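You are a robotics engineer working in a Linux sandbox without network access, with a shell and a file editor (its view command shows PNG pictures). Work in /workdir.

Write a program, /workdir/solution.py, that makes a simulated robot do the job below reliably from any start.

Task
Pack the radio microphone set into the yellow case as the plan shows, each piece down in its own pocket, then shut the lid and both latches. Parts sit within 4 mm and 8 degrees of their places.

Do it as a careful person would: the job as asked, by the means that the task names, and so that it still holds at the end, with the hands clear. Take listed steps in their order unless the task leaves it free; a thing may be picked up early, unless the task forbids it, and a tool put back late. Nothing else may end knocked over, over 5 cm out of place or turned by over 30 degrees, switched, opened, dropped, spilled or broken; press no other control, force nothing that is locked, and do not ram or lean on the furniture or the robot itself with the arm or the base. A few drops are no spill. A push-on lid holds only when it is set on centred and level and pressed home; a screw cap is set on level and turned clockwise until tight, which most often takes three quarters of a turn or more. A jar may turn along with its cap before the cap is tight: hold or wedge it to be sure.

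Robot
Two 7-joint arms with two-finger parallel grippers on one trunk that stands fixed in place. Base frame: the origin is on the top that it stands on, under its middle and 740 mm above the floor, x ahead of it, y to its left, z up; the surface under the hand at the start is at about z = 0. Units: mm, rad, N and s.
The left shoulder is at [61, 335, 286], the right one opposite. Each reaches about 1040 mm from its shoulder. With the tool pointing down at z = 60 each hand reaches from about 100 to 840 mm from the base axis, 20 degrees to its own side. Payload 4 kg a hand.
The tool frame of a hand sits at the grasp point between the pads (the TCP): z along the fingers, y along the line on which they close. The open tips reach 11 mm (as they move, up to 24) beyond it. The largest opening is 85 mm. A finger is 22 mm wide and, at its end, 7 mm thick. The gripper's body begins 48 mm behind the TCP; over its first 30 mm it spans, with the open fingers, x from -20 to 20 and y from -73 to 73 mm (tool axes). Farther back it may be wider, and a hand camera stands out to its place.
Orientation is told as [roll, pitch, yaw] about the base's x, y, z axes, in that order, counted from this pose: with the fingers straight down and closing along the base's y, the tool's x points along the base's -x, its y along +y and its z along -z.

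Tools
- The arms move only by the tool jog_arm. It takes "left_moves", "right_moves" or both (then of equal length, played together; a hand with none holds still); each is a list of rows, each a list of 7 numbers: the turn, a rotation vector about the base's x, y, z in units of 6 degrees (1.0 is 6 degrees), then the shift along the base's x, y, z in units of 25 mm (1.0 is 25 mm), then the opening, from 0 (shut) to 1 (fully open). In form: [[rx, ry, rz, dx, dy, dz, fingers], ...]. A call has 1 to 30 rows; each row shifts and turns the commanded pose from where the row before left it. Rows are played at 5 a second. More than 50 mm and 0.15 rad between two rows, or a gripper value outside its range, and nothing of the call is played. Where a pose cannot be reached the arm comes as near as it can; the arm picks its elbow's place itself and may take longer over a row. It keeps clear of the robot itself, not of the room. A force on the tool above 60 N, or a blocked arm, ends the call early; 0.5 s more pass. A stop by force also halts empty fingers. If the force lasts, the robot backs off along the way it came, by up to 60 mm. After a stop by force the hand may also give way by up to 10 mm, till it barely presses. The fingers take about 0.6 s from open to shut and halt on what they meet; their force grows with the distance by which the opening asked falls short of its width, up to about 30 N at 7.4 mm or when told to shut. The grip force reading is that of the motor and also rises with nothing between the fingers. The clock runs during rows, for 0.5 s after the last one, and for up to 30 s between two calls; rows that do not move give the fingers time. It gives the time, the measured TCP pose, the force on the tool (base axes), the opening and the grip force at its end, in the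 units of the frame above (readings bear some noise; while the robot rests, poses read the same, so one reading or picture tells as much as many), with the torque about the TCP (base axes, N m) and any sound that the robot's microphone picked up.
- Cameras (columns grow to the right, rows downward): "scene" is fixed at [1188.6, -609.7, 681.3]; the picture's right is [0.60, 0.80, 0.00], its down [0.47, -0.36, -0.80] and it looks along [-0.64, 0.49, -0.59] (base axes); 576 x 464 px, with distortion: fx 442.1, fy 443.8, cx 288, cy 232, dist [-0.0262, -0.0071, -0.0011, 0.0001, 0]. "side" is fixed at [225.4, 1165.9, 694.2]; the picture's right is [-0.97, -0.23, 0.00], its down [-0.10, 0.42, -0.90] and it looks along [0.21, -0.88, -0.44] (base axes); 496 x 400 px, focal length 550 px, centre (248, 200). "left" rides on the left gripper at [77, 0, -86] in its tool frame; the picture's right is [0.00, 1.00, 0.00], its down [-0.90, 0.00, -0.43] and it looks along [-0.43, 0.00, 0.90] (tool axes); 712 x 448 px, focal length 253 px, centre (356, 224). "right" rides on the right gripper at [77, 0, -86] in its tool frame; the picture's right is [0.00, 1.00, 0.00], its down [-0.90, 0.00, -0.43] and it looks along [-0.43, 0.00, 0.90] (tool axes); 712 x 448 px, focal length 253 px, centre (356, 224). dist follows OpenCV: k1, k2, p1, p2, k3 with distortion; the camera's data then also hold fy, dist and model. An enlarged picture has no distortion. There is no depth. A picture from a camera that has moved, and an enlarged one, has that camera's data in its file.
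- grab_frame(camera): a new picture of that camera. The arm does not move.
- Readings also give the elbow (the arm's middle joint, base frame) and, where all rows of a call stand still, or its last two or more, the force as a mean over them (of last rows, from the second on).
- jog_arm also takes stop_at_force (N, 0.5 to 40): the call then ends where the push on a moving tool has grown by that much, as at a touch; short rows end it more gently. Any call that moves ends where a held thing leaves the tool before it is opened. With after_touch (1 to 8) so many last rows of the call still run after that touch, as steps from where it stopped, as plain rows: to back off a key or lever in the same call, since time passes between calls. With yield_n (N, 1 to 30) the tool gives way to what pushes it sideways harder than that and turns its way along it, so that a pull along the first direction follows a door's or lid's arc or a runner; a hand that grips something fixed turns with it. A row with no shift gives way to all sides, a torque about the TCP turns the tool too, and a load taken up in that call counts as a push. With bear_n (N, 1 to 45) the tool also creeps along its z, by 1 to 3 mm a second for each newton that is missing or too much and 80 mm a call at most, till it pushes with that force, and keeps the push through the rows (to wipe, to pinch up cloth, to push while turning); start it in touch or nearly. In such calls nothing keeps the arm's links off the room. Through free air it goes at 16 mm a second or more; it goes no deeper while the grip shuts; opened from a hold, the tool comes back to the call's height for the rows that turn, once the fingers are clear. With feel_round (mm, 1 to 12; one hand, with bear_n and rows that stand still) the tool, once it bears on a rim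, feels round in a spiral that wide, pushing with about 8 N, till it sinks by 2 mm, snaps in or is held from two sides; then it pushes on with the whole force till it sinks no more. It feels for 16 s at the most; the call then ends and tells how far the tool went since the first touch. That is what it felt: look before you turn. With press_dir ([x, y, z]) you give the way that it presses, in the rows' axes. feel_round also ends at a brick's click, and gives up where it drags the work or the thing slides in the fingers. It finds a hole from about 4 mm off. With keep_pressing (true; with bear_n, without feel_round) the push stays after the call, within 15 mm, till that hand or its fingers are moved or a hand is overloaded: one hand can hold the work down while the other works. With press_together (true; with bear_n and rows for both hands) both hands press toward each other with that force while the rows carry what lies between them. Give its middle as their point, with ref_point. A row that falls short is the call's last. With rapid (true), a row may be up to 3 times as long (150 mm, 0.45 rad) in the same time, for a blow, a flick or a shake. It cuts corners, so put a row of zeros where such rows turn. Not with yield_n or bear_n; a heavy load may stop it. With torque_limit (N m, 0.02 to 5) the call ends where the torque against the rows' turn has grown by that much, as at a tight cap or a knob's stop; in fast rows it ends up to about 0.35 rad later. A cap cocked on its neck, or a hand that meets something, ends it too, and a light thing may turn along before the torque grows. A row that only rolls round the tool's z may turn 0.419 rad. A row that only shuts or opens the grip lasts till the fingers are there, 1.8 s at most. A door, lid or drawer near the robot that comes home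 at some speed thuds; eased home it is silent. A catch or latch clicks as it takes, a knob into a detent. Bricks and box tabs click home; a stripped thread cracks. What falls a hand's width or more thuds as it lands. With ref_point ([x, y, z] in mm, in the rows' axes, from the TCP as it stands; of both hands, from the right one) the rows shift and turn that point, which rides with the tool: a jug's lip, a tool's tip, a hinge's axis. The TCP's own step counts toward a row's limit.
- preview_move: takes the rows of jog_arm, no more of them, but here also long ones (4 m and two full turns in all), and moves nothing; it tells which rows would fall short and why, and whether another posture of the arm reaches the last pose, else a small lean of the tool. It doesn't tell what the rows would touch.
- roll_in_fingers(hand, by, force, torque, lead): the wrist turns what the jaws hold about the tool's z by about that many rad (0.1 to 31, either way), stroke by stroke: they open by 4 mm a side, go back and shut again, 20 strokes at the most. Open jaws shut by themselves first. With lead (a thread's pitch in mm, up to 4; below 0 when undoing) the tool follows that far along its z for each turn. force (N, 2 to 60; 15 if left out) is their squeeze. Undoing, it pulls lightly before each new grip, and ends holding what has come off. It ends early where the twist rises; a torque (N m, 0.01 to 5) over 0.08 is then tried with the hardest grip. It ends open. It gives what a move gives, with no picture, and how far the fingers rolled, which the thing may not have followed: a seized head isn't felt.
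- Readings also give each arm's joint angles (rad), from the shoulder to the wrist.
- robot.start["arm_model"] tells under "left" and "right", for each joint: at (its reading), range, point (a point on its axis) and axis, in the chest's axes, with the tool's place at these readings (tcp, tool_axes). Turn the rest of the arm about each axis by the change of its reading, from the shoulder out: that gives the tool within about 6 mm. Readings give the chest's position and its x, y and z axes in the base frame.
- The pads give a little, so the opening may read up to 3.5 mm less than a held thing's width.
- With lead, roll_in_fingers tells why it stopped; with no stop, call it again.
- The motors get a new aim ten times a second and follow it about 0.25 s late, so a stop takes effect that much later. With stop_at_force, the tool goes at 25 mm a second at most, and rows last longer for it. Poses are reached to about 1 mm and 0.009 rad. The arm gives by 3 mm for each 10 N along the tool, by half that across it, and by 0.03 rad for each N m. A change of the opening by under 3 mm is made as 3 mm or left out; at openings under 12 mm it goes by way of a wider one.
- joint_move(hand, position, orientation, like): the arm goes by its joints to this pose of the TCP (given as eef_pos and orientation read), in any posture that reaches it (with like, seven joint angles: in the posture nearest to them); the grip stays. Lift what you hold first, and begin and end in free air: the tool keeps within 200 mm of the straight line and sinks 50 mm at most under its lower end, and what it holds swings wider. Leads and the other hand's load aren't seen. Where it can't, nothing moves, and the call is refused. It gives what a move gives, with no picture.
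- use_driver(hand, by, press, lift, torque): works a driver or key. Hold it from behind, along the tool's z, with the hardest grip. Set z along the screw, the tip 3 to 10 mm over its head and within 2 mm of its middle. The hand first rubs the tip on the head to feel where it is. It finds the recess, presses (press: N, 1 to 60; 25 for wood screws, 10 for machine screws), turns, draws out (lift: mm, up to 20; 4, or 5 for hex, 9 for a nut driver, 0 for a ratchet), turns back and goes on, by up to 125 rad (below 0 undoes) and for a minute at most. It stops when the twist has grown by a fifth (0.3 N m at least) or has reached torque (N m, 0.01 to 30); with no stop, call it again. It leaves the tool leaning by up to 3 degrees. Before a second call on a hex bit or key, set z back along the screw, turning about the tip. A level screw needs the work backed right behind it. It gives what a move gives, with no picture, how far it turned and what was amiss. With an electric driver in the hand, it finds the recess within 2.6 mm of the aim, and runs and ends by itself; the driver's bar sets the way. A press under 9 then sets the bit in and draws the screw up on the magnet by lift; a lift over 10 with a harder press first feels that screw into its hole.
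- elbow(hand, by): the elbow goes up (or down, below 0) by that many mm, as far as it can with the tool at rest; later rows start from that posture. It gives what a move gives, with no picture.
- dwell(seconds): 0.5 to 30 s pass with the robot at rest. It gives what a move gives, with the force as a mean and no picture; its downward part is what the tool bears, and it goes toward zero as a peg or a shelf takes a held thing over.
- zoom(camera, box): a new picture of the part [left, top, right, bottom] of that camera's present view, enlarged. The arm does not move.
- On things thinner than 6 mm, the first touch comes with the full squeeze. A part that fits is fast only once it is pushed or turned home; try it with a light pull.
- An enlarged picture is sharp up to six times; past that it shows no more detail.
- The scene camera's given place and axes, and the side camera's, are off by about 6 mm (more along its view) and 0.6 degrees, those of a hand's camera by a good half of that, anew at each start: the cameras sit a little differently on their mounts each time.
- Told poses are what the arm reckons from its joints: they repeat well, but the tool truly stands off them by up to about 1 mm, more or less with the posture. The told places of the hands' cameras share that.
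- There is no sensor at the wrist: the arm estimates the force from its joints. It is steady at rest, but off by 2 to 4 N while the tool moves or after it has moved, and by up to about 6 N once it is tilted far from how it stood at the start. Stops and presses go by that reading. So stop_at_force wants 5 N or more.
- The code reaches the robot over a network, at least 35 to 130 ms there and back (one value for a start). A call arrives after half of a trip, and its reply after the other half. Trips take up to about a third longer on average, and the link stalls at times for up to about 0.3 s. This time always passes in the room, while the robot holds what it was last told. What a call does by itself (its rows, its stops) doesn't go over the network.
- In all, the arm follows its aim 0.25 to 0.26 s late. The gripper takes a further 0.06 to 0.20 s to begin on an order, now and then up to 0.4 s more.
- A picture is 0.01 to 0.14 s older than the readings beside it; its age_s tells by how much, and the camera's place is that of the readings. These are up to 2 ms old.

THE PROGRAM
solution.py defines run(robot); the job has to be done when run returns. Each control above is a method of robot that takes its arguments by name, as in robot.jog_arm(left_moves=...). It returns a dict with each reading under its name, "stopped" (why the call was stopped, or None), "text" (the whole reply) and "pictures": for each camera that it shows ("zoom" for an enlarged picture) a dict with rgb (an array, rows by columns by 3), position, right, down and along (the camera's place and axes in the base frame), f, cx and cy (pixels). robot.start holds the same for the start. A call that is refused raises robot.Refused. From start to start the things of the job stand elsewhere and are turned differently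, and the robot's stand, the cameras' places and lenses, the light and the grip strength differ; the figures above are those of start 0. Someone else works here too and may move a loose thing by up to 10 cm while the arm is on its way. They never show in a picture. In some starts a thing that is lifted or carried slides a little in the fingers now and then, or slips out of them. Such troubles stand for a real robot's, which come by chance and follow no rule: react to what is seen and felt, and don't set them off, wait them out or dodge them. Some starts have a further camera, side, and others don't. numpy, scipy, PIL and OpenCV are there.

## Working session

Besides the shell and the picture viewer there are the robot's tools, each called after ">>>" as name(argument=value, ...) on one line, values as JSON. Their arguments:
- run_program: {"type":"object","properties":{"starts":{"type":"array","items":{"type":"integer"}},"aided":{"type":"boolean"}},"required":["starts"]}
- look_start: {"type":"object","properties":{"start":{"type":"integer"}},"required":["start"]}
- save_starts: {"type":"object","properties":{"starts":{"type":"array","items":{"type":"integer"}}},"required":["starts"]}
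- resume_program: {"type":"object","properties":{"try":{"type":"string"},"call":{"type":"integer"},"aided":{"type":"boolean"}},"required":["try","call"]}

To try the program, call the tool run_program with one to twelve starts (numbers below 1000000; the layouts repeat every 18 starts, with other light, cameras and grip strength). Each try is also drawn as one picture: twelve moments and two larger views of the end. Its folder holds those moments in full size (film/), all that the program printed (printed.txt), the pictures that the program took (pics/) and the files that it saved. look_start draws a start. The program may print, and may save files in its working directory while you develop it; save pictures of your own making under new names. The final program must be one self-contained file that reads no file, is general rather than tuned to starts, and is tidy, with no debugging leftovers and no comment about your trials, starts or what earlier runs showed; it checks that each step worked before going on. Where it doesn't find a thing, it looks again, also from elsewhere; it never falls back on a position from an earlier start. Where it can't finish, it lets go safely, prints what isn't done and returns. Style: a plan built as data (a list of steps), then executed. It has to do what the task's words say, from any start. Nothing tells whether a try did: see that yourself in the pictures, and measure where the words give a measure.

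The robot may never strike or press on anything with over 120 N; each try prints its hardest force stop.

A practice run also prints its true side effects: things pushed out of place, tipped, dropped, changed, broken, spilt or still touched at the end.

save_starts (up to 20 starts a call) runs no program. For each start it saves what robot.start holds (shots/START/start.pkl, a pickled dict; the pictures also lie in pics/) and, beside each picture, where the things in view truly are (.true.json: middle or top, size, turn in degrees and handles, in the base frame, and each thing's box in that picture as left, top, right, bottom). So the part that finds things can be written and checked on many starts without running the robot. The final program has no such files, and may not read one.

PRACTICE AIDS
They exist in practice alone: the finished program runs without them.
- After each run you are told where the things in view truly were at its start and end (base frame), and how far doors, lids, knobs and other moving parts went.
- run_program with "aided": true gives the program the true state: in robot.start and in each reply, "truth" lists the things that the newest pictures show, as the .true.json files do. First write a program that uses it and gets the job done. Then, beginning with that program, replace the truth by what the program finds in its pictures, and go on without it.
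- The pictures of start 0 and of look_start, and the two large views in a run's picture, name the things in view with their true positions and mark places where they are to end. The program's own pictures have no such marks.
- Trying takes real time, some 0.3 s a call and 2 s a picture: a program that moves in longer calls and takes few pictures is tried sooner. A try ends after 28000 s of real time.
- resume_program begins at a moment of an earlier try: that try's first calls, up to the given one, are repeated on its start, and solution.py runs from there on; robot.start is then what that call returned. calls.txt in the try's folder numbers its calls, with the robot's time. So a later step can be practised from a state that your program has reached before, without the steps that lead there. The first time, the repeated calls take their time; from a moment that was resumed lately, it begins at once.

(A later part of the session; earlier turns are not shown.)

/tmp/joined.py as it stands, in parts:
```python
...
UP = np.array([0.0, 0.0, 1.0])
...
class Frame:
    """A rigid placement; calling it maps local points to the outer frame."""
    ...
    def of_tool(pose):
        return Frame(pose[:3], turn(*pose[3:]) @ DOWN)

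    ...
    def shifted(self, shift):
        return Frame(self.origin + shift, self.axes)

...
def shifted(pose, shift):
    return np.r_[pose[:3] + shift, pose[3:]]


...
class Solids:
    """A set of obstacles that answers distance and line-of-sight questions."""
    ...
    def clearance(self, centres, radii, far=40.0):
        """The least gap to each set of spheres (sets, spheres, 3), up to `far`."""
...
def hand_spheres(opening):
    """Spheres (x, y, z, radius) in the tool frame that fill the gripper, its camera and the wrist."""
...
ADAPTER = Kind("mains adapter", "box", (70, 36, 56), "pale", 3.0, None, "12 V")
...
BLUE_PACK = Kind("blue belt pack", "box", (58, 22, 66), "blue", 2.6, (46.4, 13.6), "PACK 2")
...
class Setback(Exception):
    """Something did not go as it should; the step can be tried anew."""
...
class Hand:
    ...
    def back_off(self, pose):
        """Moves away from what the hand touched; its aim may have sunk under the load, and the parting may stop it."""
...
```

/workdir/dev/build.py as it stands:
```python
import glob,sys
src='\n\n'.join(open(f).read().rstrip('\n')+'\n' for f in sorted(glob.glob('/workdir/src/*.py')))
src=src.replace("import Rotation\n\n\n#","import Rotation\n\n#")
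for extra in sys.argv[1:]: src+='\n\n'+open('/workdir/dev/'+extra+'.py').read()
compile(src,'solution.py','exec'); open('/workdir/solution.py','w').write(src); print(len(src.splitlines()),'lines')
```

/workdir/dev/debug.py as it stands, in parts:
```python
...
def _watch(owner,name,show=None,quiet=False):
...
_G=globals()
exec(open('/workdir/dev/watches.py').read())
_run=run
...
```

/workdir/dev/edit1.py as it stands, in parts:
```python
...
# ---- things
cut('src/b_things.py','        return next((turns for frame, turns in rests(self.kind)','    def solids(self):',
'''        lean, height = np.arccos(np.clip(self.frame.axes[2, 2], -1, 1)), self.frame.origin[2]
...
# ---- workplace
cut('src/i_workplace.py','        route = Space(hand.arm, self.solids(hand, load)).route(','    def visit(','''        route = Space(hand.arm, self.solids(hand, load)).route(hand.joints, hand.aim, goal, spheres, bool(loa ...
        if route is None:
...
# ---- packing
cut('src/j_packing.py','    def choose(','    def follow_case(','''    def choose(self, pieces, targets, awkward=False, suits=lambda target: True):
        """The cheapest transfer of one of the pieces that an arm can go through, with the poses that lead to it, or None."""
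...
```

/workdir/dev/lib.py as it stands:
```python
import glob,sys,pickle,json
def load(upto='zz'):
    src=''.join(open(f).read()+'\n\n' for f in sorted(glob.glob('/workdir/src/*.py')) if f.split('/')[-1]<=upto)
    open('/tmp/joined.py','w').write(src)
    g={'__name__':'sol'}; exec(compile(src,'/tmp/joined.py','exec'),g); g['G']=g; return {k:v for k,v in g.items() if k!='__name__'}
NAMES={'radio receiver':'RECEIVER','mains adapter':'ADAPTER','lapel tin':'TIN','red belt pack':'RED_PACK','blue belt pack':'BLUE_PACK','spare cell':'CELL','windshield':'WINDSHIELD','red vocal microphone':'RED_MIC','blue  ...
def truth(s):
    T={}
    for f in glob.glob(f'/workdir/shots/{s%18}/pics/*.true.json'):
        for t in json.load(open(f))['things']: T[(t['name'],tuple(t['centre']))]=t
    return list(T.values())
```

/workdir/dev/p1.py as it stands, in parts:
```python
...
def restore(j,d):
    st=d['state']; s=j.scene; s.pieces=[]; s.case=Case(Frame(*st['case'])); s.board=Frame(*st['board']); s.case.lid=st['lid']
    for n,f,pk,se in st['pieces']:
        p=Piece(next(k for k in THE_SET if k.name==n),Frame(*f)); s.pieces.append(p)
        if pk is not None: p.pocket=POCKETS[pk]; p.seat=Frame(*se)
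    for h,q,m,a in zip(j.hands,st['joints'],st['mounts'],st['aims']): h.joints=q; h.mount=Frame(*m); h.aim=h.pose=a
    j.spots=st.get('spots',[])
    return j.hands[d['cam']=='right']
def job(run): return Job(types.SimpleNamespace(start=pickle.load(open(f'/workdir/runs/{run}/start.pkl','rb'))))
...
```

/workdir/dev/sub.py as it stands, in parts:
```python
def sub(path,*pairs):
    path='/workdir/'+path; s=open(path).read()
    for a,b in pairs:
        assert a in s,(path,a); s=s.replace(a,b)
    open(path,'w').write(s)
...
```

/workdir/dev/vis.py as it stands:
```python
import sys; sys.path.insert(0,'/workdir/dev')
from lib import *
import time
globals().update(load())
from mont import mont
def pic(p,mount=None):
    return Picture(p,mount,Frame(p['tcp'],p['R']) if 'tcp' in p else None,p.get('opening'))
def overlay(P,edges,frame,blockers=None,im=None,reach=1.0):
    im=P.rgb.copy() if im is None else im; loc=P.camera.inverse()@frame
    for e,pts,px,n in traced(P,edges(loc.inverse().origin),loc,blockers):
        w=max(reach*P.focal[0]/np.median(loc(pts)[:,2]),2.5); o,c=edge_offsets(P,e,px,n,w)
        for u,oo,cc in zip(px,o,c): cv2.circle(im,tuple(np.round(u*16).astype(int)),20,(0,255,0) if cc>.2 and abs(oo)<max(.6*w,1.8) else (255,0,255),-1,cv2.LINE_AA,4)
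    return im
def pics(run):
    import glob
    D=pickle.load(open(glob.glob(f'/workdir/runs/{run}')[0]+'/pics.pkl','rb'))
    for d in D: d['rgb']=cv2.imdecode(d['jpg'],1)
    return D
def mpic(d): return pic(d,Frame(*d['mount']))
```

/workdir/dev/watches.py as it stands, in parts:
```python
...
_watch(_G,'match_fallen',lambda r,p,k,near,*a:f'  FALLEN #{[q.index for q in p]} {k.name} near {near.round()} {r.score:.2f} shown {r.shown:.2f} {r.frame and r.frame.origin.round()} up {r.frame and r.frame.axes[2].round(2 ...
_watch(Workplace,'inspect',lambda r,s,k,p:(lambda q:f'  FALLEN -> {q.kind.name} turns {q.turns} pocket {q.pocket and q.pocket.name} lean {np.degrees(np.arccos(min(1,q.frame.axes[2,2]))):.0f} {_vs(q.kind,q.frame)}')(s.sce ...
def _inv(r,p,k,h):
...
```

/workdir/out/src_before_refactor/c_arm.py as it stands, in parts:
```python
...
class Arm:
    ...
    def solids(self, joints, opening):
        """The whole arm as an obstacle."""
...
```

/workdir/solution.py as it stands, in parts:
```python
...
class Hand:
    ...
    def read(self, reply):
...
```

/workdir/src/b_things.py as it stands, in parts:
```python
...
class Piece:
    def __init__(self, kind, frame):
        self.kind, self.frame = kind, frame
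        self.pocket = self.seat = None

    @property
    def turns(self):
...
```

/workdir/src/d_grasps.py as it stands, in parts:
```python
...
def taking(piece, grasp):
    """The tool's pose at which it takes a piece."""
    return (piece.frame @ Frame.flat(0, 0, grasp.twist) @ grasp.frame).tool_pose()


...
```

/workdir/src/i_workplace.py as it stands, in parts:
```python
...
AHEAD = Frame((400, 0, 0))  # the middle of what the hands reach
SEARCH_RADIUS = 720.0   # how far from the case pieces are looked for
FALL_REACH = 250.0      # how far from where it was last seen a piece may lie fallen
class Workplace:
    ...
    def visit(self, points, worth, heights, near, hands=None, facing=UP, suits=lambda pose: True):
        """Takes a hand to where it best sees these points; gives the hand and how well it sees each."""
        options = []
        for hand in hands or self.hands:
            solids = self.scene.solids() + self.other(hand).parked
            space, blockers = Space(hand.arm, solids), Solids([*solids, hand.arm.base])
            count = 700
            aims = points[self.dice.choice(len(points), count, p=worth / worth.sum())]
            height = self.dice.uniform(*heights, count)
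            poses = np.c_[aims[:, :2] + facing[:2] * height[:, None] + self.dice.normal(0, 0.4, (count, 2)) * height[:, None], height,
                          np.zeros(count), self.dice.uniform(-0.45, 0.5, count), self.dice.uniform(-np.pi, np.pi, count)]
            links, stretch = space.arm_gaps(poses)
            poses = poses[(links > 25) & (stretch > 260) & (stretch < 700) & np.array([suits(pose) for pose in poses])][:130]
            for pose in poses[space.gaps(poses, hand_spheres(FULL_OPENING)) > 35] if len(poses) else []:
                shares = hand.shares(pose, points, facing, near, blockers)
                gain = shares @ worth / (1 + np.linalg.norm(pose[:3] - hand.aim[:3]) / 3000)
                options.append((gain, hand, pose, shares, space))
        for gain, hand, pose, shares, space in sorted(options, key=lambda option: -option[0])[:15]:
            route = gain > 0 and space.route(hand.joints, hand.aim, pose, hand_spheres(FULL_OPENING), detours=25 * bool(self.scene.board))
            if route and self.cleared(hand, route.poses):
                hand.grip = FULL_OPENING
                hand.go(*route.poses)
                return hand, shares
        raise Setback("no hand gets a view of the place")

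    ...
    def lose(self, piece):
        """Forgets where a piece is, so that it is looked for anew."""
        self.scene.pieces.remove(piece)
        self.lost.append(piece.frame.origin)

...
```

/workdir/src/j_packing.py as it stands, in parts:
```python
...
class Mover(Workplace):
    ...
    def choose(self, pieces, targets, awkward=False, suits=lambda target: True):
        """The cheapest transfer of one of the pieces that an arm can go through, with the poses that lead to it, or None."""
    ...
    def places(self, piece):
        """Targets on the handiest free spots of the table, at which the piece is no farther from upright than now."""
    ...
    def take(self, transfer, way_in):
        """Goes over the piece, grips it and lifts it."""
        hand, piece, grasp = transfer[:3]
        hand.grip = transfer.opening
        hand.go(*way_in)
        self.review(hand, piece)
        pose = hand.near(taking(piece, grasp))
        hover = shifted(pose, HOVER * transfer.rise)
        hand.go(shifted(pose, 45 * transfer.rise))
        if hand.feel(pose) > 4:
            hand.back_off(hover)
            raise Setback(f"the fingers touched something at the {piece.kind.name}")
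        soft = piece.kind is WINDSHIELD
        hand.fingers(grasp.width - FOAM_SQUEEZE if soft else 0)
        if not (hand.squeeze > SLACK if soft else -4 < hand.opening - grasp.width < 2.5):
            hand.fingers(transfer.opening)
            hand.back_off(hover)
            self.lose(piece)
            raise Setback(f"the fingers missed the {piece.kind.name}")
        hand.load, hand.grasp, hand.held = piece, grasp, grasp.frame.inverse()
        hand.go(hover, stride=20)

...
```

```bash
cd /workdir; cat dev/show3.py; n=$(grep -n "DROP blue belt" runs/025_start38/log.txt | cut -d: -f1); tail -n +$n runs/025_start38/log.txt | grep -E "choose blue|feel" | cut -c1-130 | sed -n 5,30p; grep -E "^13(0[7-9]|1[01]) " runs/025_start38/moves.txt | cut -c1-220; grep -nE "no clear way|working posture|swing_out|REFUSED" runs/025_start51/log.txt | sed -n 1,14p | cut -c1-200; sed -n 211,216p runs/025_start51/log.txt | cut -c1-200; cd dev; python show3.py 025_start38:165,175,176 025_start51:43,44,45
```

```text
# show3.py RUN:idx,idx RUN:idx ... ; full pictures
from vis import *
ims=[];names=[]
for a in sys.argv[1:]:
    r,ix=a.split(':'); D=pics(r)
    for i in eval('['+ix+']'): ims.append(D[i]['rgb']); names.append(f"{r[-2:]} #{i} {D[i]['tag']}")
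mont(ims,'/workdir/out/m.png',2,1,names)
[1309 2452s] feel   short 7.1 [0.1 1.  7.1] F [0.  2.1 2.3] 
[1320 2472s] choose blue belt pack left [ 403. -179.  159.] [   0.    0. -316.] w58.0 twist 0.0 tcost 17 legs 1 cpu 16.3
[1327 2503s] feel   short 7.3 [-0.2 -0.7  7.3] F [ 0.5 -3.1  3.5] 
[1337 2518s] choose blue belt pack left [ 403. -177.  159.] [  -0.    0. -136.] w58.0 twist 0.0 tcost 17 legs 1 cpu 9.0
[1343 2539s] feel   short 7.4 [-0.4 -0.2  7.4] F [ 1.7 -1.7  2.8] 
[1352 2551s] choose blue belt pack left [ 398. -181.  160.] [  -0.  -12. -136.] w58.0 twist 0.0 tcost 17 legs 1 cpu 14.0
[1358 2577s] feel   short 6.9 [-0.1  0.1  6.9] F [ 0.6 -3.1  2.6] 
[1367 2588s] choose blue belt pack right [ 402. -177.  159.] [ -0.   0. 224.] w58.0 twist 0.0 tcost 17 legs 4 cpu 16.5
[1373 2616s] feel   short 7.2 [-0.5 -0.2  7.2] F [0.6 0.9 3.9] 
[1383 2630s] choose blue belt pack right [ 402. -179.  159.] [ -0.   0. 224.] w58.0 twist 0.0 tcost 17 legs 4 cpu 17.4
[1389 2659s] feel   short 7.0 [ 0.2 -0.3  7. ] F [-0.7  0.2  3.6] 
[1400 2675s] choose blue belt pack left [ 403. -179.  159.] [   0.    0. -316.] w58.0 twist 0.0 tcost 17 legs 1 cpu 13.4
[1407 2703s] feel   short 7.1 [0.3 0.4 7.1] F [ 1.3 -2.2  1.9] 
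[1414 2717s] choose blue belt pack right [ 407. -173.  160.] [ -0.  12. 224.] w58.0 twist 0.0 tcost 17 legs 4 cpu 9.8
[1420 2739s] feel   short 6.4 [1.  0.2 6.4] F [-0.6  0.5  3.2] 
[1430 2754s] choose blue belt pack left [ 399. -183.  160.] [  -0.  -12. -136.] w58.0 twist 0.0 tcost 17 legs 1 cpu 11.1
[1436 2777s] feel   short 6.6 [ 0.6 -0.4  6.6] F [ 1.4 -2.2  3.6] 
[1445 2789s] choose blue belt pack left [ 398. -181.  160.] [  -0.  -12. -135.] w58.0 twist 0.0 tcost 17 legs 1 cpu 9.7
[1452 2812s] feel   short 5.9 [ 0.9 -0.4  5.9] F [ 0.8 -2.3  8.6] 
[1461 2823s] choose blue belt pack left [ 399. -181.  160.] [   0.   12. -315.] w58.0 twist 0.0 tcost 17 legs 1 cpu 12.3
[1468 2851s] feel   short 6.3 [-0.3 -0.3  6.3] F [ 0.8 -0.8  3.4] 
[1478 2868s] choose blue belt pack left [ 399. -181.  160.] [   0.   12. -316.] w58.0 twist 0.0 tcost 17 legs 1 cpu 16.2
[1485 2900s] feel   short 6.6 [ 0.2 -0.3  6.6] F [ 1.2 -2.6  2.7] 
[1495 2915s] choose blue belt pack right [ 398. -182.  160.] [  0.  12. 404.] w58.0 twist 0.0 tcost 17 legs 5 cpu 9.0
[1503 2947s] feel   short 6.7 [ 0.2 -0.2  6.7] F [0.6 1.1 3.5] 
[1514 2968s] choose blue belt pack right [ 402. -180.  159.] [ 0.  0. 44.] w58.0 twist 0.0 tcost 17 legs 5 cpu 22.9
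1307 2448.1 jog_arm right 1 pos [ 406.5 -175.2  130.4] err [-0.1  0.5  1. ] open 73.3 F [-0.6, 0.6, 3.0] {} None ['take']
1309 2451.9 jog_arm right 10 pos [ 406.9 -174.    92.5] err [0.  1.4 8.5] open 73.3 F [0.0, 2.1, 2.3] {'stop_at_force': 8.0} stopped in row 10 (right hand): the force on the tool changed by as much as was asked; the comm
1310 2453.4 jog_arm right 5 pos [ 407.4 -176.8  160.5] err [ 0.6 -1.8  0.1] open 73.3 F [-0.9, 1.6, 1.7] {} None ['take']
1:[5 12s] swing_out  
2:[10 25s] swing_out  
151:[387 880s] swing_out  
265:[709 1548s] swing_out  
327:[938 2116s] swing_out  
361:[1004 2269s] swing_out  
411:[1154 2620s] swing_out  
460:[1290 2944s] swing_out  
465:[1301 2982s] swing_out  
515:[1452 3340s] swing_out  
561:[1598 3705s] swing_out  
596:[1690 3929s] swing_out  
605:[1714 3985s] swing_out  
728:[2106 4929s] swing_out  
[551 1220s] track   #88 windshield 1.0 0.89 shown 1.00 err [ 1.6 -0.1 -0. ] -63.0 tilt 0 
[555 1226s] feel   short 1.1 [ 0.2 -1.   0.6] F [-1.5  0.5 -0.5] 
[557 1229s] fingers   31 -> 32.8 4.0 
[565 1242s]   HEARD thud
[570 1248s] fingers   31 -> 31.2 0.0 
[570 1248s] DROP windshield [ -73. -135.]
```

View /workdir/out/m.png

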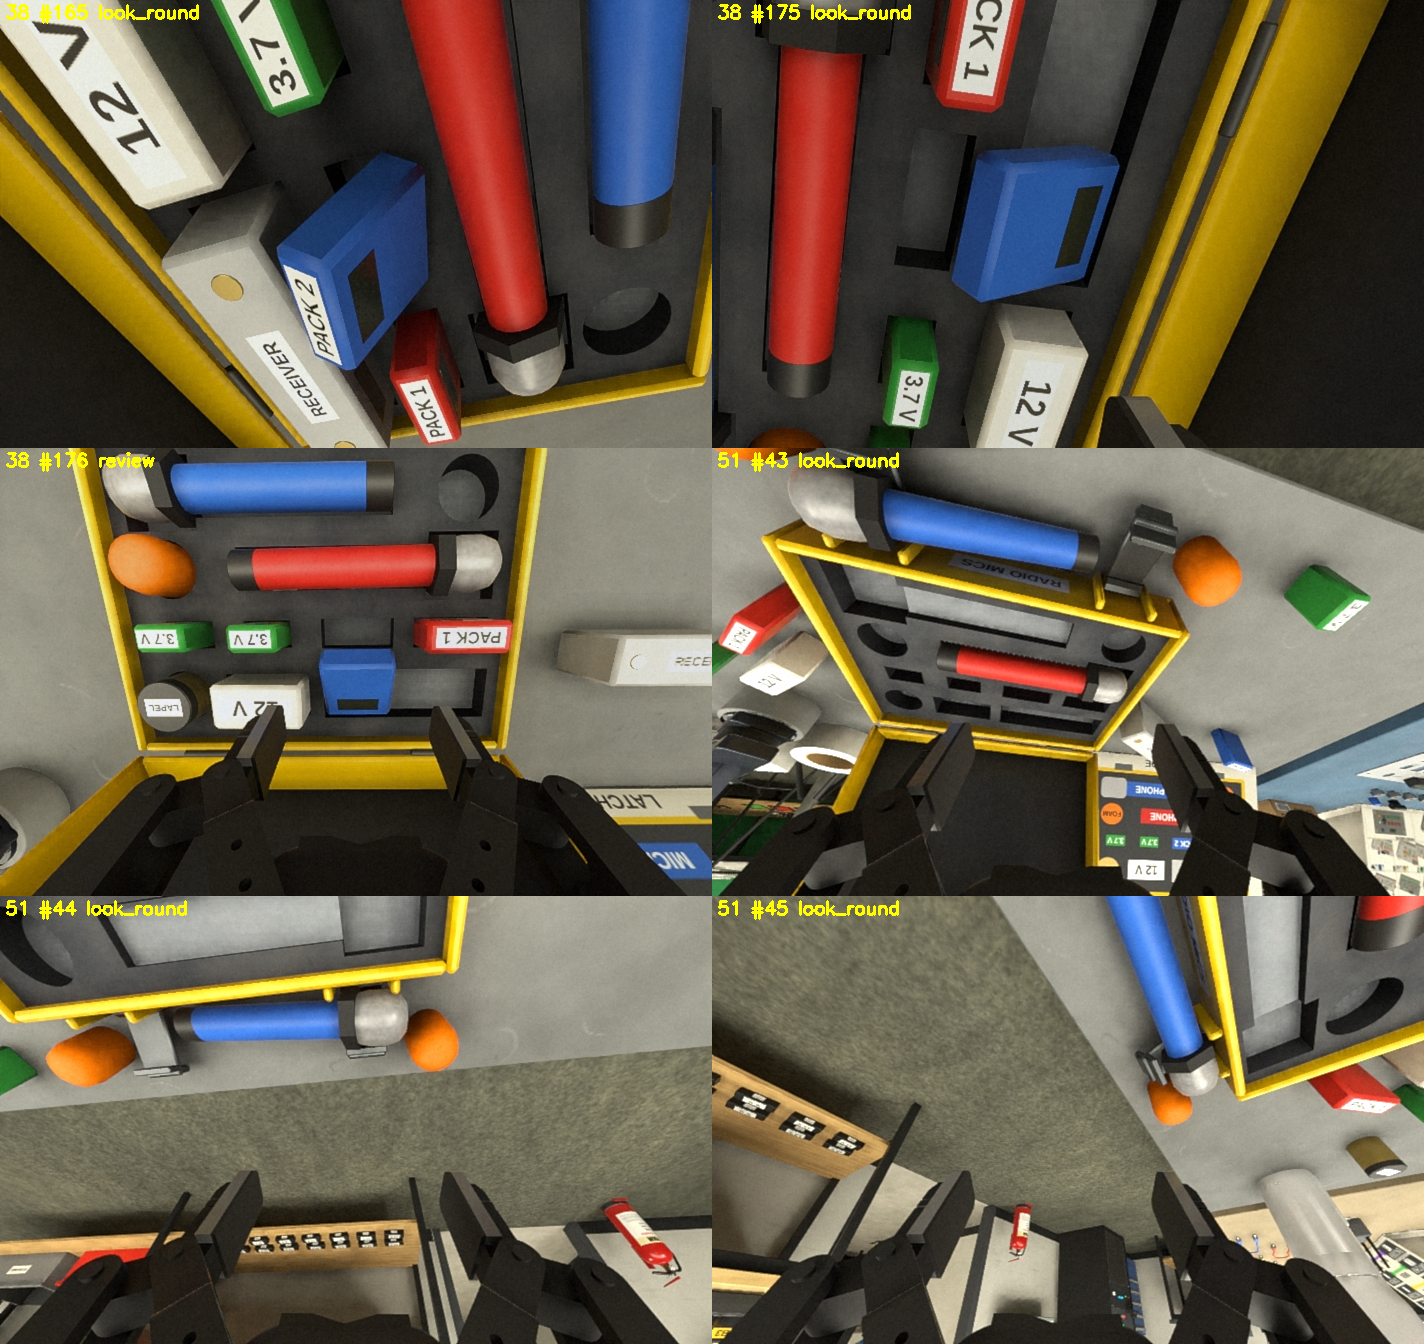

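```bash
cd /workdir; n=$(grep -n "working posture" runs/025_start51/log.txt | head -1 | cut -d: -f1); sed -n "$((n-7)),$((n+5))p" runs/025_start51/log.txt | cut -c1-230; c=$(sed -n "${n}p" runs/025_start51/log.txt | sed -E 's/^\[([0-9]+) .*/\1/'); awk -v c=$c '$1>=c-14 && $1<=c+12' runs/025_start51/moves.txt | cut -c1-260; sed -n '79,181p' src/d_grasps.py
```

```text
[4196 9793s] visit SETBACK no hand gets a view of the place
[4196 9793s] visit SETBACK no hand gets a view of the place
[4196 9793s] inspect   FALLEN -> windshield turns 3 pocket right windshield pocket lean 0 err [ 1.2 -1.3 -0. ] -179.5 tilt 0 
[4201 9814s] visit right [  81. -155.  345.] [ 15. 416.] share 0.12 
[4212 9844s] visit left [ 91.  23. 210.] [  19. -317.] share 0.67 
[4216 9850s] visit left [-151.   71.  212.] [   4. -290.] share 0.76 
[4219 9856s] feel   short 0.5 [-0.3  0.1 -0.3] F [-1.  -1.4  0.5] 
[4221 9858s] swing_out SETBACK the left arm cannot take up its working posture
[4223 9860s] feel   short 0.0 [0. 0. 0.] F [ 0.1 -1.5 -0.1] 
[4225 9862s] swing_out SETBACK the left arm cannot take up its working posture
[4225 9862s] match_fallen   FALLEN #[745, 746] windshield near [ -72. -102.   24.] 0.28 shown 0.97 [ -48. -104.   50.] up [-0.02  0.22 -0.98] err [-387.4 -111.1   -5.7] 101.1 tilt 0 cpu 5.6
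[4225 9862s] inspect   FALLEN -> windshield turns 3 pocket right windshield pocket lean 0 err [ 1.2 -1.3 -0. ] -179.5 tilt 0 cpu 8.1
[4227 9870s] feel   short 0.0 [0. 0. 0.] F [ 0.1 -1.5 -0.1] 
4208 9833.4 joint_move right 0 pos [ 260.1 -600.8  385.7] err [-1.3  1.   0.6] open 85.0 F [-0.9, 0.1, -0.6] {} None ['visit']
4210 9840.1 jog_arm left 30 pos [120.3 125.2 240.8] err [-0.5  0.4 -1.6] open 85.0 F [-0.9, 0.1, 0.9] {} None ['visit']
4211 9842.9 jog_arm left 11 pos [ 90.8  22.8 209.5] err [-0.   0.3 -1.7] open 85.0 F [-0.1, -0.4, -0.1] {} None ['visit']
4215 9848.9 jog_arm left 19 pos [-150.8   71.3  211.1] err [-0.1 -0.3 -2. ] open 85.0 F [-0.8, -0.9, 1.0] {} None ['visit']
4218 9854.8 jog_arm left 18 pos [-149.4   77.   299.7] err [-0.6 -0.1 -1.7] open 85.0 F [-1.1, -1.3, 0.6] {'stop_at_force': 8.0} None ['feel']
4220 9857.3 jog_arm left 3 pos [-148.2   77.3  363.9] err [  0.6   0.2 -18. ] open 85.0 F [0.2, -1.5, -0.2] {} None ['swing_out']
4221 9858.1 jog_arm left 3 pos [-148.2   77.4  363.4] err [   1.8    0.6 -104.6] open 85.0 F [0.1, -1.5, -0.1] {} None ['swing_out']
4222 9859.4 jog_arm left 1 pos [-148.2   77.4  363.4] err [   1.8    0.6 -104.6] open 85.0 F [0.2, -1.5, -0.1] {'stop_at_force': 8.0} None ['feel']
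4224 9861.5 jog_arm left 1 pos [-148.2   77.4  363.4] err [   1.8    0.6 -121.2] open 85.0 F [0.1, -1.5, -0.2] {} None ['swing_out']
4225 9862.2 jog_arm left 3 pos [-148.2   77.4  363.4] err [   1.8    0.6 -207.8] open 85.0 F [0.2, -1.5, -0.1] {} None ['swing_out']
4226 9869.0 jog_arm left 1 pos [-148.2   77.4  363.4] err [   1.8    0.6 -207.8] open 85.0 F [0.1, -1.5, 0.0] {'stop_at_force': 8.0} None ['feel']
4228 9871.1 jog_arm left 1 pos [-148.2   77.4  363.4] err [   1.8    0.6 -224.4] open 85.0 F [0.2, -1.5, -0.1] {} None ['swing_out']
4229 9871.9 jog_arm left 3 pos [-148.2   77.4  363.4] err [   1.8    0.6 -311. ] open 85.0 F [0.0, -1.6, 0.0] {} None ['swing_out']
4230 9872.9 jog_arm left 1 pos [-148.2   77.4  363.4] err [   1.8    0.6 -311. ] open 85.0 F [0.1, -1.5, 0.0] {'stop_at_force': 8.0} None ['feel']
4232 9875.0 jog_arm left 1 pos [-148.2   77.4  363.4] err [   1.8    0.6 -327.6] open 85.0 F [0.1, -1.5, 0.0] {} None ['swing_out']
4233 9875.8 jog_arm left 3 pos [-148.2   77.4  363.4] err [   1.8    0.6 -414.2] open 85.0 F [0.1, -1.5, -0.1] {} None ['swing_out']
def taking(piece, grasp):
    """The tool's pose at which it takes a piece."""
    return (piece.frame @ Frame.flat(0, 0, grasp.twist) @ grasp.frame).tool_pose()


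def putting(target, tool, width):
    """The tool's pose at which it lets a piece go; tool is its frame in the piece's."""
    frame = target.frame @ tool
    tips = frame(oblong(0, 0, tip_reach(width), 22, width + 14))
    return shifted(frame.tool_pose(), UP * max(0, target.floor - tips[:, 2].min()))


def over(pose, kind, target):
    """The pose above a place at which a carried piece clears everything in the case."""
    return shifted(pose, UP * (CARRY_BOTTOM - target.frame.origin[2] + np.abs(target.frame.axes[2]) @ kind.size / 2))


def crowding(gap, least):
    return np.where(gap < least, np.inf, 12 / (np.abs(gap) + 1))


def stroke_costs(space, strokes, opening, least):
    """What straight strokes (from, to) cost in closeness and reach; infinite where there is no room."""
    share = np.array([0, 0.12, 0.3, 0.55, 1])[:, None]
    poses = np.concatenate([a + share * (b - a) for a, b in strokes])
    hand = space.gaps(poses, hand_spheres(opening)).reshape(len(strokes), -1).min(1)
    links, stretch = (part.reshape(len(strokes), -1) for part in space.arm_gaps(poses))
    strain = np.maximum(stretch.max(1) - 680, 0) / 20 + np.maximum(300 - stretch.min(1), 0) / 20
    return crowding(hand, least) + 4 * crowding(links.min(1), LINK_GAP + 2) + strain


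def placings(space, kind, tool, width, targets, least=1.5):
    """(cost, target, pose) for each target at which a hand has room to set a piece down; tool is its frame in the piece's."""
    def upright(target):
        _, across, along = (target.frame.axes @ tool.axes)[2]
        return abs(across) < 0.35 and along < -0.6

    targets = list(filter(upright, targets))
    if not targets:
        return []
    puts = [putting(target, tool, width) for target in targets]
    costs = stroke_costs(space, [(put, over(put, kind, target)) for put, target in zip(puts, targets)], width + LET_GO, least)
    falls = [put[2] - target.frame(tool.origin)[2] for put, target in zip(puts, targets)]
    return [(cost + target.cost + fall, target, put) for cost, target, put, fall in zip(costs, targets, puts, falls) if cost < np.inf and fall < 4]


def transfers(hand, solids, piece, targets, awkward=False):
    """(cost, transfer) for each way in which the hand has room to take the piece and to set it down."""
    arm, space = hand.arm, Space(hand.arm, solids)
    own, skin = Solids(piece.solids()), piece.skin()
    found = []
    for grasp in grasps(piece, awkward):
        take = taking(piece, grasp)
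        if not space.arm.elbow_up(take[None])[3][0]:
            continue
        turned = (piece.frame @ Frame.flat(0, 0, grasp.twist))(skin[:, :3])
        rises = [UP] + ([unit(arm.wrist(take) - take[:3]) / np.cos(take[4])] if abs(take[4]) > 0.1 else [])
        takes = []
        for rise, spare in itertools.product(rises, (28, 15)):
            span = (grasp.width + 22 * abs(np.sin(grasp.twist))) / np.cos(grasp.twist)
            opening = min(span + spare, FULL_OPENING)
            spheres = hand_spheres(opening)
            touch = own.clearance(Frame.of_tool(take)(spheres[:, :3]) + np.outer([0, 12, 25], rise)[:, None], spheres[:, 3])
            lifted = space.for_hand.clearance(turned + np.outer([12, 30, 50, HOVER], rise)[:, None], skin[:, 3])
            if touch.min() > 1 and (lifted.min() > 4 or rise is UP and not grasp.twist):
                cost = stroke_costs(space, [(take, shifted(take, HOVER * rise))], opening, 3)[0]
                takes.append((cost + 20 / spare + (rise is not UP), opening, rise))
        takes = sorted((option for option in takes if option[0] < np.inf), key=lambda option: option[0])
        if not takes:
            continue
        for cost, target, put in placings(space, piece.kind, grasp.frame, grasp.width, targets):
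            cost += grasp.cost + np.linalg.norm(take[:3] - arm.shoulder) / 250 + np.linalg.norm(take[:3] - put[:3]) / 100
            found.append((cost + takes[0][0], Transfer(hand, piece, grasp, target, *takes[0][1:])))
    return found


def load_spheres(piece, held, opening):
    """The hand with a piece in it; held is the piece's frame in the tool's."""
    skin = piece.skin()
    return np.r_[hand_spheres(opening), np.c_[held(skin[:, :3]), skin[:, 3]]]


def rehearse(transfer, solids):
    """The poses that lead to the piece and those that follow, if the arm can go through them all from where it is."""
    hand, piece, grasp = transfer[:3]
    before, after = Space(hand.arm, solids + piece.solids()), Space(hand.arm, solids)
    lift = HOVER * transfer.rise
    way_in = before.route(hand.joints, hand.aim, shifted(taking(piece, grasp), lift), hand_spheres(transfer.opening))
    if way_in is None:
        return None
    hover = way_in.poses[-1]
    fetch = [hover, shifted(hover, -lift), hover]
    joints = after.trace(way_in.joints, fetch)
    if joints is None:
        return None
    put = putting(transfer.target, grasp.frame, grasp.width)
    carry = after.route(joints, hover, over(put, piece.kind, transfer.target),
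                        load_spheres(piece, grasp.frame.inverse(), grasp.width), loaded=True)
    if carry is None:
        return None
    above = carry.poses[-1]
    leave = [above, np.r_[put[:3], above[3:]], above]
    return None if after.trace(carry.joints, leave) is None else (way_in.poses, fetch[1:] + carry.poses + leave[1:])
```

```bash
cd /workdir; sed -n '/^class Space/,$p' src/c_arm.py
```

```text
class Space:
    """The room that one arm has to move in."""

    def __init__(self, arm, solids):
        self.arm = arm
        self.for_links = Solids(solids)
        self.for_hand = Solids([*solids, arm.base])

    def gaps(self, poses, spheres):
        """The clearance of spheres that ride on the tool, at each pose."""
        centres = np.einsum("nij,kj->nki", tool_axes(poses), spheres[:, :3]) + poses[:, None, :3]
        return self.for_hand.clearance(centres, spheres[:, 3])

    def link_gaps(self, elbows, wrists):
        share = np.linspace(0, 1, 13)[:, None]
        upper = self.arm.shoulder + share[3:] * (elbows - self.arm.shoulder)[:, None]
        fore = elbows[:, None] + share[1:] * (wrists - elbows)[:, None]
        return self.for_links.clearance(np.concatenate([upper, fore], axis=1), LINK_RADIUS)

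    def arm_gaps(self, poses):
        """The links' clearance at poses with the elbow on top (below 0 where out of reach), and the stretch."""
        elbows, wrists, stretch, allowed = self.arm.elbow_up(poses)
        return np.where(allowed, self.link_gaps(elbows, wrists), -1.0), stretch

    def trace(self, joints, poses):
        """The joint angles after straight legs through poses, or None if the arm jams or its links hit something."""
        track = self.arm.follow(joints, between(poses))
        if track is None:
            return None
        points = np.array([self.arm.forward(q)[0] for q in np.r_[track[:-1:2], track[-1:]]])
        gaps = self.link_gaps(points[:, 3], points[:, 5])
        return track[-1] if gaps.min() >= min(LINK_GAP, gaps[0] - 1) else None

    def free(self, poses, spheres):
        """Whether the hand keeps well clear on the way; near the ends it may be as close as it is there."""
        way = between(poses)
        gaps = self.arm_gaps(way)[0]
        if gaps.min() < min(LINK_GAP, gaps[0] - 1):
            return False
        gaps = self.gaps(way, spheres)
        run = np.r_[0, np.cumsum(np.linalg.norm(np.diff(way[:, :3], axis=0), axis=1))]
        need = np.minimum(ROUTE_GAP, np.minimum(gaps[0] - 2 + 0.08 * run, gaps[-1] - 2 + 0.08 * (run[-1] - run)))
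        return gaps[-1] > 0 and (gaps >= need).all()

    def windings(self, joints, start, goal):
        """The goal with each yaw that the wrist can turn to from here."""
        swing = self.arm.bearing(goal) - self.arm.bearing(start)
        turns = sorted(wrap(goal[5] - start[5]) + 2 * np.pi * np.arange(-1, 2), key=abs)
        return [np.r_[goal[:5], start[5] + by] for by in turns
                if abs(joints[6] + self.arm.twist * (by - swing)) < np.pi + 0.4]

    def ways(self, start, goal, loaded, count):
        """Lists of corner poses from start to goal: plain ones first, then detours, short and low ones first."""
        def raised(pose, height, along_tool=False):
            way = unit(self.arm.wrist(pose) - pose[:3]) if along_tool else UP
            return shifted(pose, way * max(height - pose[2], 0) / way[2])

        def effort(poses):
            poses = np.array(poses)
            return np.linalg.norm(np.diff(poses[:, :3], axis=0), axis=1).sum() + loaded * 2 * poses[:, 2].max()

        top = max(start[2], goal[2])
        found = [[start, raised(start, h), raised(goal, h), goal] for h in (top, top + 50, 250, 390) if h >= top]
        dice = np.random.default_rng(0)
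        for _ in range(count):
            height = dice.uniform(min(start[2], goal[2], 200), 420)
            a, b = (raised(pose, height * dice.choice([1, 1, 0.7, 0]), dice.random() < 0.5) for pose in (start, goal))
            shares = np.sort(dice.uniform(0.1, 0.9, dice.integers(1, 3)))
            aside = dice.normal(0, 130, 2)
            vias = []
            for share, turned in zip(shares, np.sort(np.clip(shares + dice.normal(0, 0.4, len(shares)), 0, 1))):
                via = np.r_[a[:2] + share * (b[:2] - a[:2]) + aside + dice.normal(0, 70, 2), height, a[3:] + turned * (b[3:] - a[3:])]
                if not loaded:
                    via[3:5] *= dice.integers(2)
                vias.append(via)
            found.append([start, a, *vias, b, goal])
        return [[start, goal]] + sorted(found, key=effort)

    def route(self, joints, start, goal, spheres, loaded=False, detours=150, approved=lambda poses: True):
        """A clear way that the arm can follow, or None."""
        goals = self.windings(joints, start, goal)
        patience = 10
        for options in zip(*(self.ways(start, end, loaded, detours) for end in goals)):
            for poses in options:
                if self.free(poses, spheres):
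                    arrival = self.trace(joints, poses)
                    if arrival is not None and approved(poses[1:]):
                        return Route(poses[1:], arrival)
                    patience -= 1
                    if not patience:
                        return None
        return None
```

```bash
cd /workdir/dev && sed -n '/^def tip_reach/,/^class Arm/p' ../src/c_arm.py; cat > a14.py <<'E'
from p1 import *
run='025_start38'; D=pics(run); j=job(run); d=D[177]; h=restore(j,d)
print([ (t['name'],t['centre'],t['yaw'],t['tilt']) for t in d['truth'] if t['name'] in('mains adapter','blue belt pack','red belt pack')])
for pose,op in ((np.r_[406.9,-174,92.5,np.radians([0,12,224])],73.3),(np.r_[403,-179.5,91.3,np.radians([0,0,-316])],73.3)):
  for dz in (0,-7):
    sp=hand_spheres(op); c=Frame.of_tool(shifted(pose,dz*UP))(sp[:,:3])
    out=[]
    for s in j.scene.solids():
        g=Solids([s]).clearance(c[None],sp[:,3])[0]
        if g<9:
            k=np.argmin(Solids([s]).clearance(c[:,None],0)-sp[:,3]); out.append((s.name,round(g,1),sp[k].round().tolist()))
    print(dz,out)
print([(p.kind.name,p.frame.origin.round(1)) for p in j.scene.pieces if p.kind in(ADAPTER,BLUE_PACK)])
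E
python a14.py
```

```text
[('mains adapter', [340.0, -128.0, 54.0], 133.0, 0), ('red belt pack', [487.0, -202.0, 59.0], 134.0, 0), ('blue belt pack', [403.0, -177.0, 54.0], 134.0, 124)]
0 [('mains adapter', np.float32(4.7), [0.0, 0.0, -160.0, 43.0]), ('blue belt pack', np.float32(7.3), [0.0, 0.0, -160.0, 43.0])]
-7 [('mains adapter', np.float32(4.0), [0.0, 0.0, -160.0, 43.0]), ('blue belt pack', np.float32(6.9), [0.0, 0.0, -160.0, 43.0])]
0 [('mains adapter', np.float32(6.0), [0.0, 0.0, -160.0, 43.0]), ('blue belt pack', np.float32(8.0), [0.0, 0.0, -160.0, 43.0])]
-7 [('mains adapter', np.float32(4.5), [0.0, 0.0, -160.0, 43.0]), ('blue belt pack', np.float32(6.8), [0.0, 0.0, -160.0, 43.0])]
[('mains adapter', array([ 337.7, -124.6,   54. ])), ('blue belt pack', array([ 402.6, -178.7,   54. ]))]
```

```bash
cd /workdir/dev && python - <<'E'
from sub import *
sub('src/b_things.py',('''        self.pocket = self.seat = None
''','''        self.pocket = self.seat = None
        self.touches = 0    # how often the fingers met something on their way to it; each asks for more room
'''))
sub('src/d_grasps.py',('opening, 3)[0]','opening, 3 + 2.5 * piece.touches)[0]'))
sub('src/j_packing.py',('''            hand.back_off(hover)
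            raise Setback(f"the fingers touched''','''            hand.back_off(hover)
            piece.touches += 1
            if piece.touches > 2 * bool(piece.turns):
                self.lose(piece)
            raise Setback(f"the fingers touched'''))
sub('src/i_workplace.py',('''            poses = poses[(links > 25) & (stretch > 260) & (stretch < 700) & np.array([suits(pose) for pose in poses])][:130]
''','''            handy = (links > 25) & (stretch > 260) & (stretch < 700) & (poses[:, 0] > BEHIND)
            poses = poses[handy & np.array([suits(pose) for pose in poses])][:130]
'''),('''SEARCH_RADIUS =''','''BEHIND = -40.0          # no hand goes farther back than this to look
SEARCH_RADIUS ='''))
sub('dev/watches.py',("_watch(Workplace,'inspect',lambda r,s,k,p:(lambda q:f'","_watch(Workplace,'inspect',lambda r,s,k,p:(lambda q:None if q.kind is not k or q.pocket else f'"))
E
cat > a15.py <<'E'
from p1 import *
run='025_start38'; D=pics(run); j=job(run); d=D[177]; h=restore(j,d); j.cleared=lambda *a:True
p=[p for p in j.scene.pieces if p.kind is BLUE_PACK][0]
for k in (0,1,2):
    p.touches=k; c=j.choose([p],j.places(p)); print(k,c and (c[0].hand.side,c[0].opening,c[0].grasp.width,taking(p,c[0].grasp).round(2)))
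E
python a15.py; grep -c "fingers touched" ../runs/0{18,22,24}_*/log.txt | grep -v ":0"
```

```text
0 ('left', np.float64(73.0), np.float64(58.0), array([ 4.0279e+02, -1.7889e+02,  8.3600e+01,  1.0000e-02,  0.0000e+00,
        7.7000e-01]))
1 None
2 None
../runs/018_start25/log.txt:1
```

```bash
cd /workdir && python dev/build.py && python - <<'E'
import ast,re,collections
src=open('solution.py').read(); tree=ast.parse(src)
used=collections.Counter(n.id for n in ast.walk(tree) if isinstance(n,ast.Name) and isinstance(n.ctx,ast.Load))+collections.Counter(n.attr for n in ast.walk(tree) if isinstance(n,ast.Attribute) and isinstance(n.ctx,ast.Load))
defs=[n.name for n in ast.walk(tree) if isinstance(n,(ast.FunctionDef,ast.ClassDef))]
tops=[m.id for n in tree.body if isinstance(n,ast.Assign) for t in n.targets for m in ast.walk(t) if isinstance(m,ast.Name)]
attrs=[n.attr for n in ast.walk(tree) if isinstance(n,ast.Attribute) and isinstance(n.ctx,ast.Store)]
imps=[a.asname or a.name for n in tree.body if isinstance(n,(ast.Import,ast.ImportFrom)) for a in n.names]
print('unused',[x for x in dict.fromkeys(defs+tops+attrs+imps) if not used[x] and not x.startswith('__')])
for f in ast.walk(tree):
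    if isinstance(f,ast.FunctionDef):
        loads={n.id for n in ast.walk(f) if isinstance(n,ast.Name) and isinstance(n.ctx,ast.Load)}
        st={n.id for n in ast.walk(f) if isinstance(n,ast.Name) and isinstance(n.ctx,ast.Store)}|{a.arg for a in f.args.args}
        u=st-loads-{'_','self'}
        if u: print(f.name,u)
import builtins
known=set(defs+tops+imps)|set(dir(builtins))|{n.id for n in ast.walk(tree) if isinstance(n,ast.Name) and isinstance(n.ctx,ast.Store)}|{a.arg for n in ast.walk(tree) if isinstance(n,ast.arguments) for a in n.args+([n.vararg] if n.vararg else [])+([n.kwarg] if n.kwarg else [])}|{n.name for n in ast.walk(tree) if isinstance(n,ast.ExceptHandler)}
print('undefined',{n.id for n in ast.walk(tree) if isinstance(n,ast.Name)}-known)
print('longest',max(map(len,src.splitlines())),'open/truth:',re.findall(r'truth|open\(|pickle|TODO|debug',src))
E
grep -n "\] \* \|\* \[" solution.py | cut -c1-170; cd dev; python fake.py "[4,9]"
```

```text
2463 lines
unused ['LENS']
locate {'score'}
undefined set()
longest 153 open/truth: []
417:        sweep = hinges[:, [1, 2, 0]] * lever[:, [2, 0, 1]] - hinges[:, [2, 0, 1]] * lever[:, [1, 2, 0]]
448:        elbows = self.shoulder + foot[:, None] * along + rise[:, None] * unit(UP - along[:, 2:] * along)
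497:        upper = self.arm.shoulder + share[3:] * (elbows - self.arm.shoulder)[:, None]
498:        fore = elbows[:, None] + share[1:] * (wrists - elbows)[:, None]
592:    return Frame(centre - axes[:, 2] * (tip_reach(width) - beyond), axes)
598:    size = np.array([2 * MIC_RADIUS - 1] * 3 if kind.form == "mic" else kind.size, float)
605:        sides = [side for side in sides if abs(side[0] @ up) < 0.3] + [(axis, size[2])] * (kind.form == "round")
787:            flat = flat * (1 + self.distortion[0] * square + self.distortion[1] * square ** 2)
880:        normals = unit(picture.pixels(frame(edge.points + edge.along)) - pixels)[:, ::-1] * (1, -1)
948:    line = pixels[:, None] + steps[:, None] * normals[:, None]
949:    sideways = 1.5 * normals[:, None, ::-1] * (1, -1)
1299:    return (seen * printed).sum(), (seen[::-1, ::-1] * printed).sum()
1319:    down = unit(-tool.axes[2] * (1, 0, 1))
1362:    spread, sights = [8, 8, 0.03] + [3, 3, 4, 0.005, 0.005, 0.005] * len(pictures), []
1402:    swing = max(np.linalg.norm(b[3:] - a[3:]), 2 * (turned[1] * turned[0].inv()).magnitude())
1442:        rows = np.c_[(turns[1:] * turns[:-1].inv()).as_rotvec() / np.radians(6), np.diff(path[:, :3], axis=0) / 25,
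1505:        self.play([self.aim] * 5, bear_n=force, press_dir=[0, 0, -1], **options)
1642:            poses = np.c_[aims[:, :2] + facing[:2] * height[:, None] + self.dice.normal(0, 0.4, (count, 2)) * height[:, None], height,
1794:        self.spots += [found.frame.origin * (1, 1, 0)] * (not self.lost)
1961:                    chosen += [spots[index]] * int(fitting[index].any())
4 True hone:r-25 hone:l-2 ield:l-12 ield:r0 pter:r12  tin:l0 iver:r0 cell:r0 cell:r0 pack:r0 pack:r0 LID0 hold r[-70.  40.] hold r[70. 40.] 641s cpu 15
9 True hone:r-2 hone:l-2 ield:l0 ield:r0 pter:r-24  tin:l12 iver:r-12 cell:r12 cell:r0 pack:r-12 pack:r0 LID0 hold r[-70.  40.] hold r[70. 40.] 617s cpu 14
```

```bash
cd /workdir && grep -n "LENS" -B3 -A12 src/*.py | cut -c1-170; grep -n -i "camera" src/c_arm.py | cut -c1-200
```

```text
src/a_geometry.py-2-
src/a_geometry.py-3-DOWN = np.diag([-1.0, 1.0, -1.0])       # the tool's axes at orientation [0, 0, 0]
src/a_geometry.py-4-UP = np.array([0.0, 0.0, 1.0])
src/a_geometry.py:5:LENS = np.array([77.0, 0.0, -86.0])     # a hand camera's place in its tool frame
src/a_geometry.py-6-FULL_OPENING, WIDEST_GRIP = 85.0, 70.0
src/a_geometry.py-7-
src/a_geometry.py-8-
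src/a_geometry.py-9-def turn(roll=0.0, pitch=0.0, yaw=0.0):
src/a_geometry.py-10-    return Rotation.from_euler("xyz", [roll, pitch, yaw]).as_matrix()
src/a_geometry.py-11-
src/a_geometry.py-12-
src/a_geometry.py-13-def spin(vector):
src/a_geometry.py-14-    return Rotation.from_rotvec(vector).as_matrix()
src/a_geometry.py-15-
src/a_geometry.py-16-
src/a_geometry.py-17-def wrap(angle):
```

```bash
cd /workdir && sed -i '/^LENS = /d' src/a_geometry.py && python dev/build.py && cp solution.py out/solution_v1.py && cp -r src out/src_v1
```

```text
2462 lines
```

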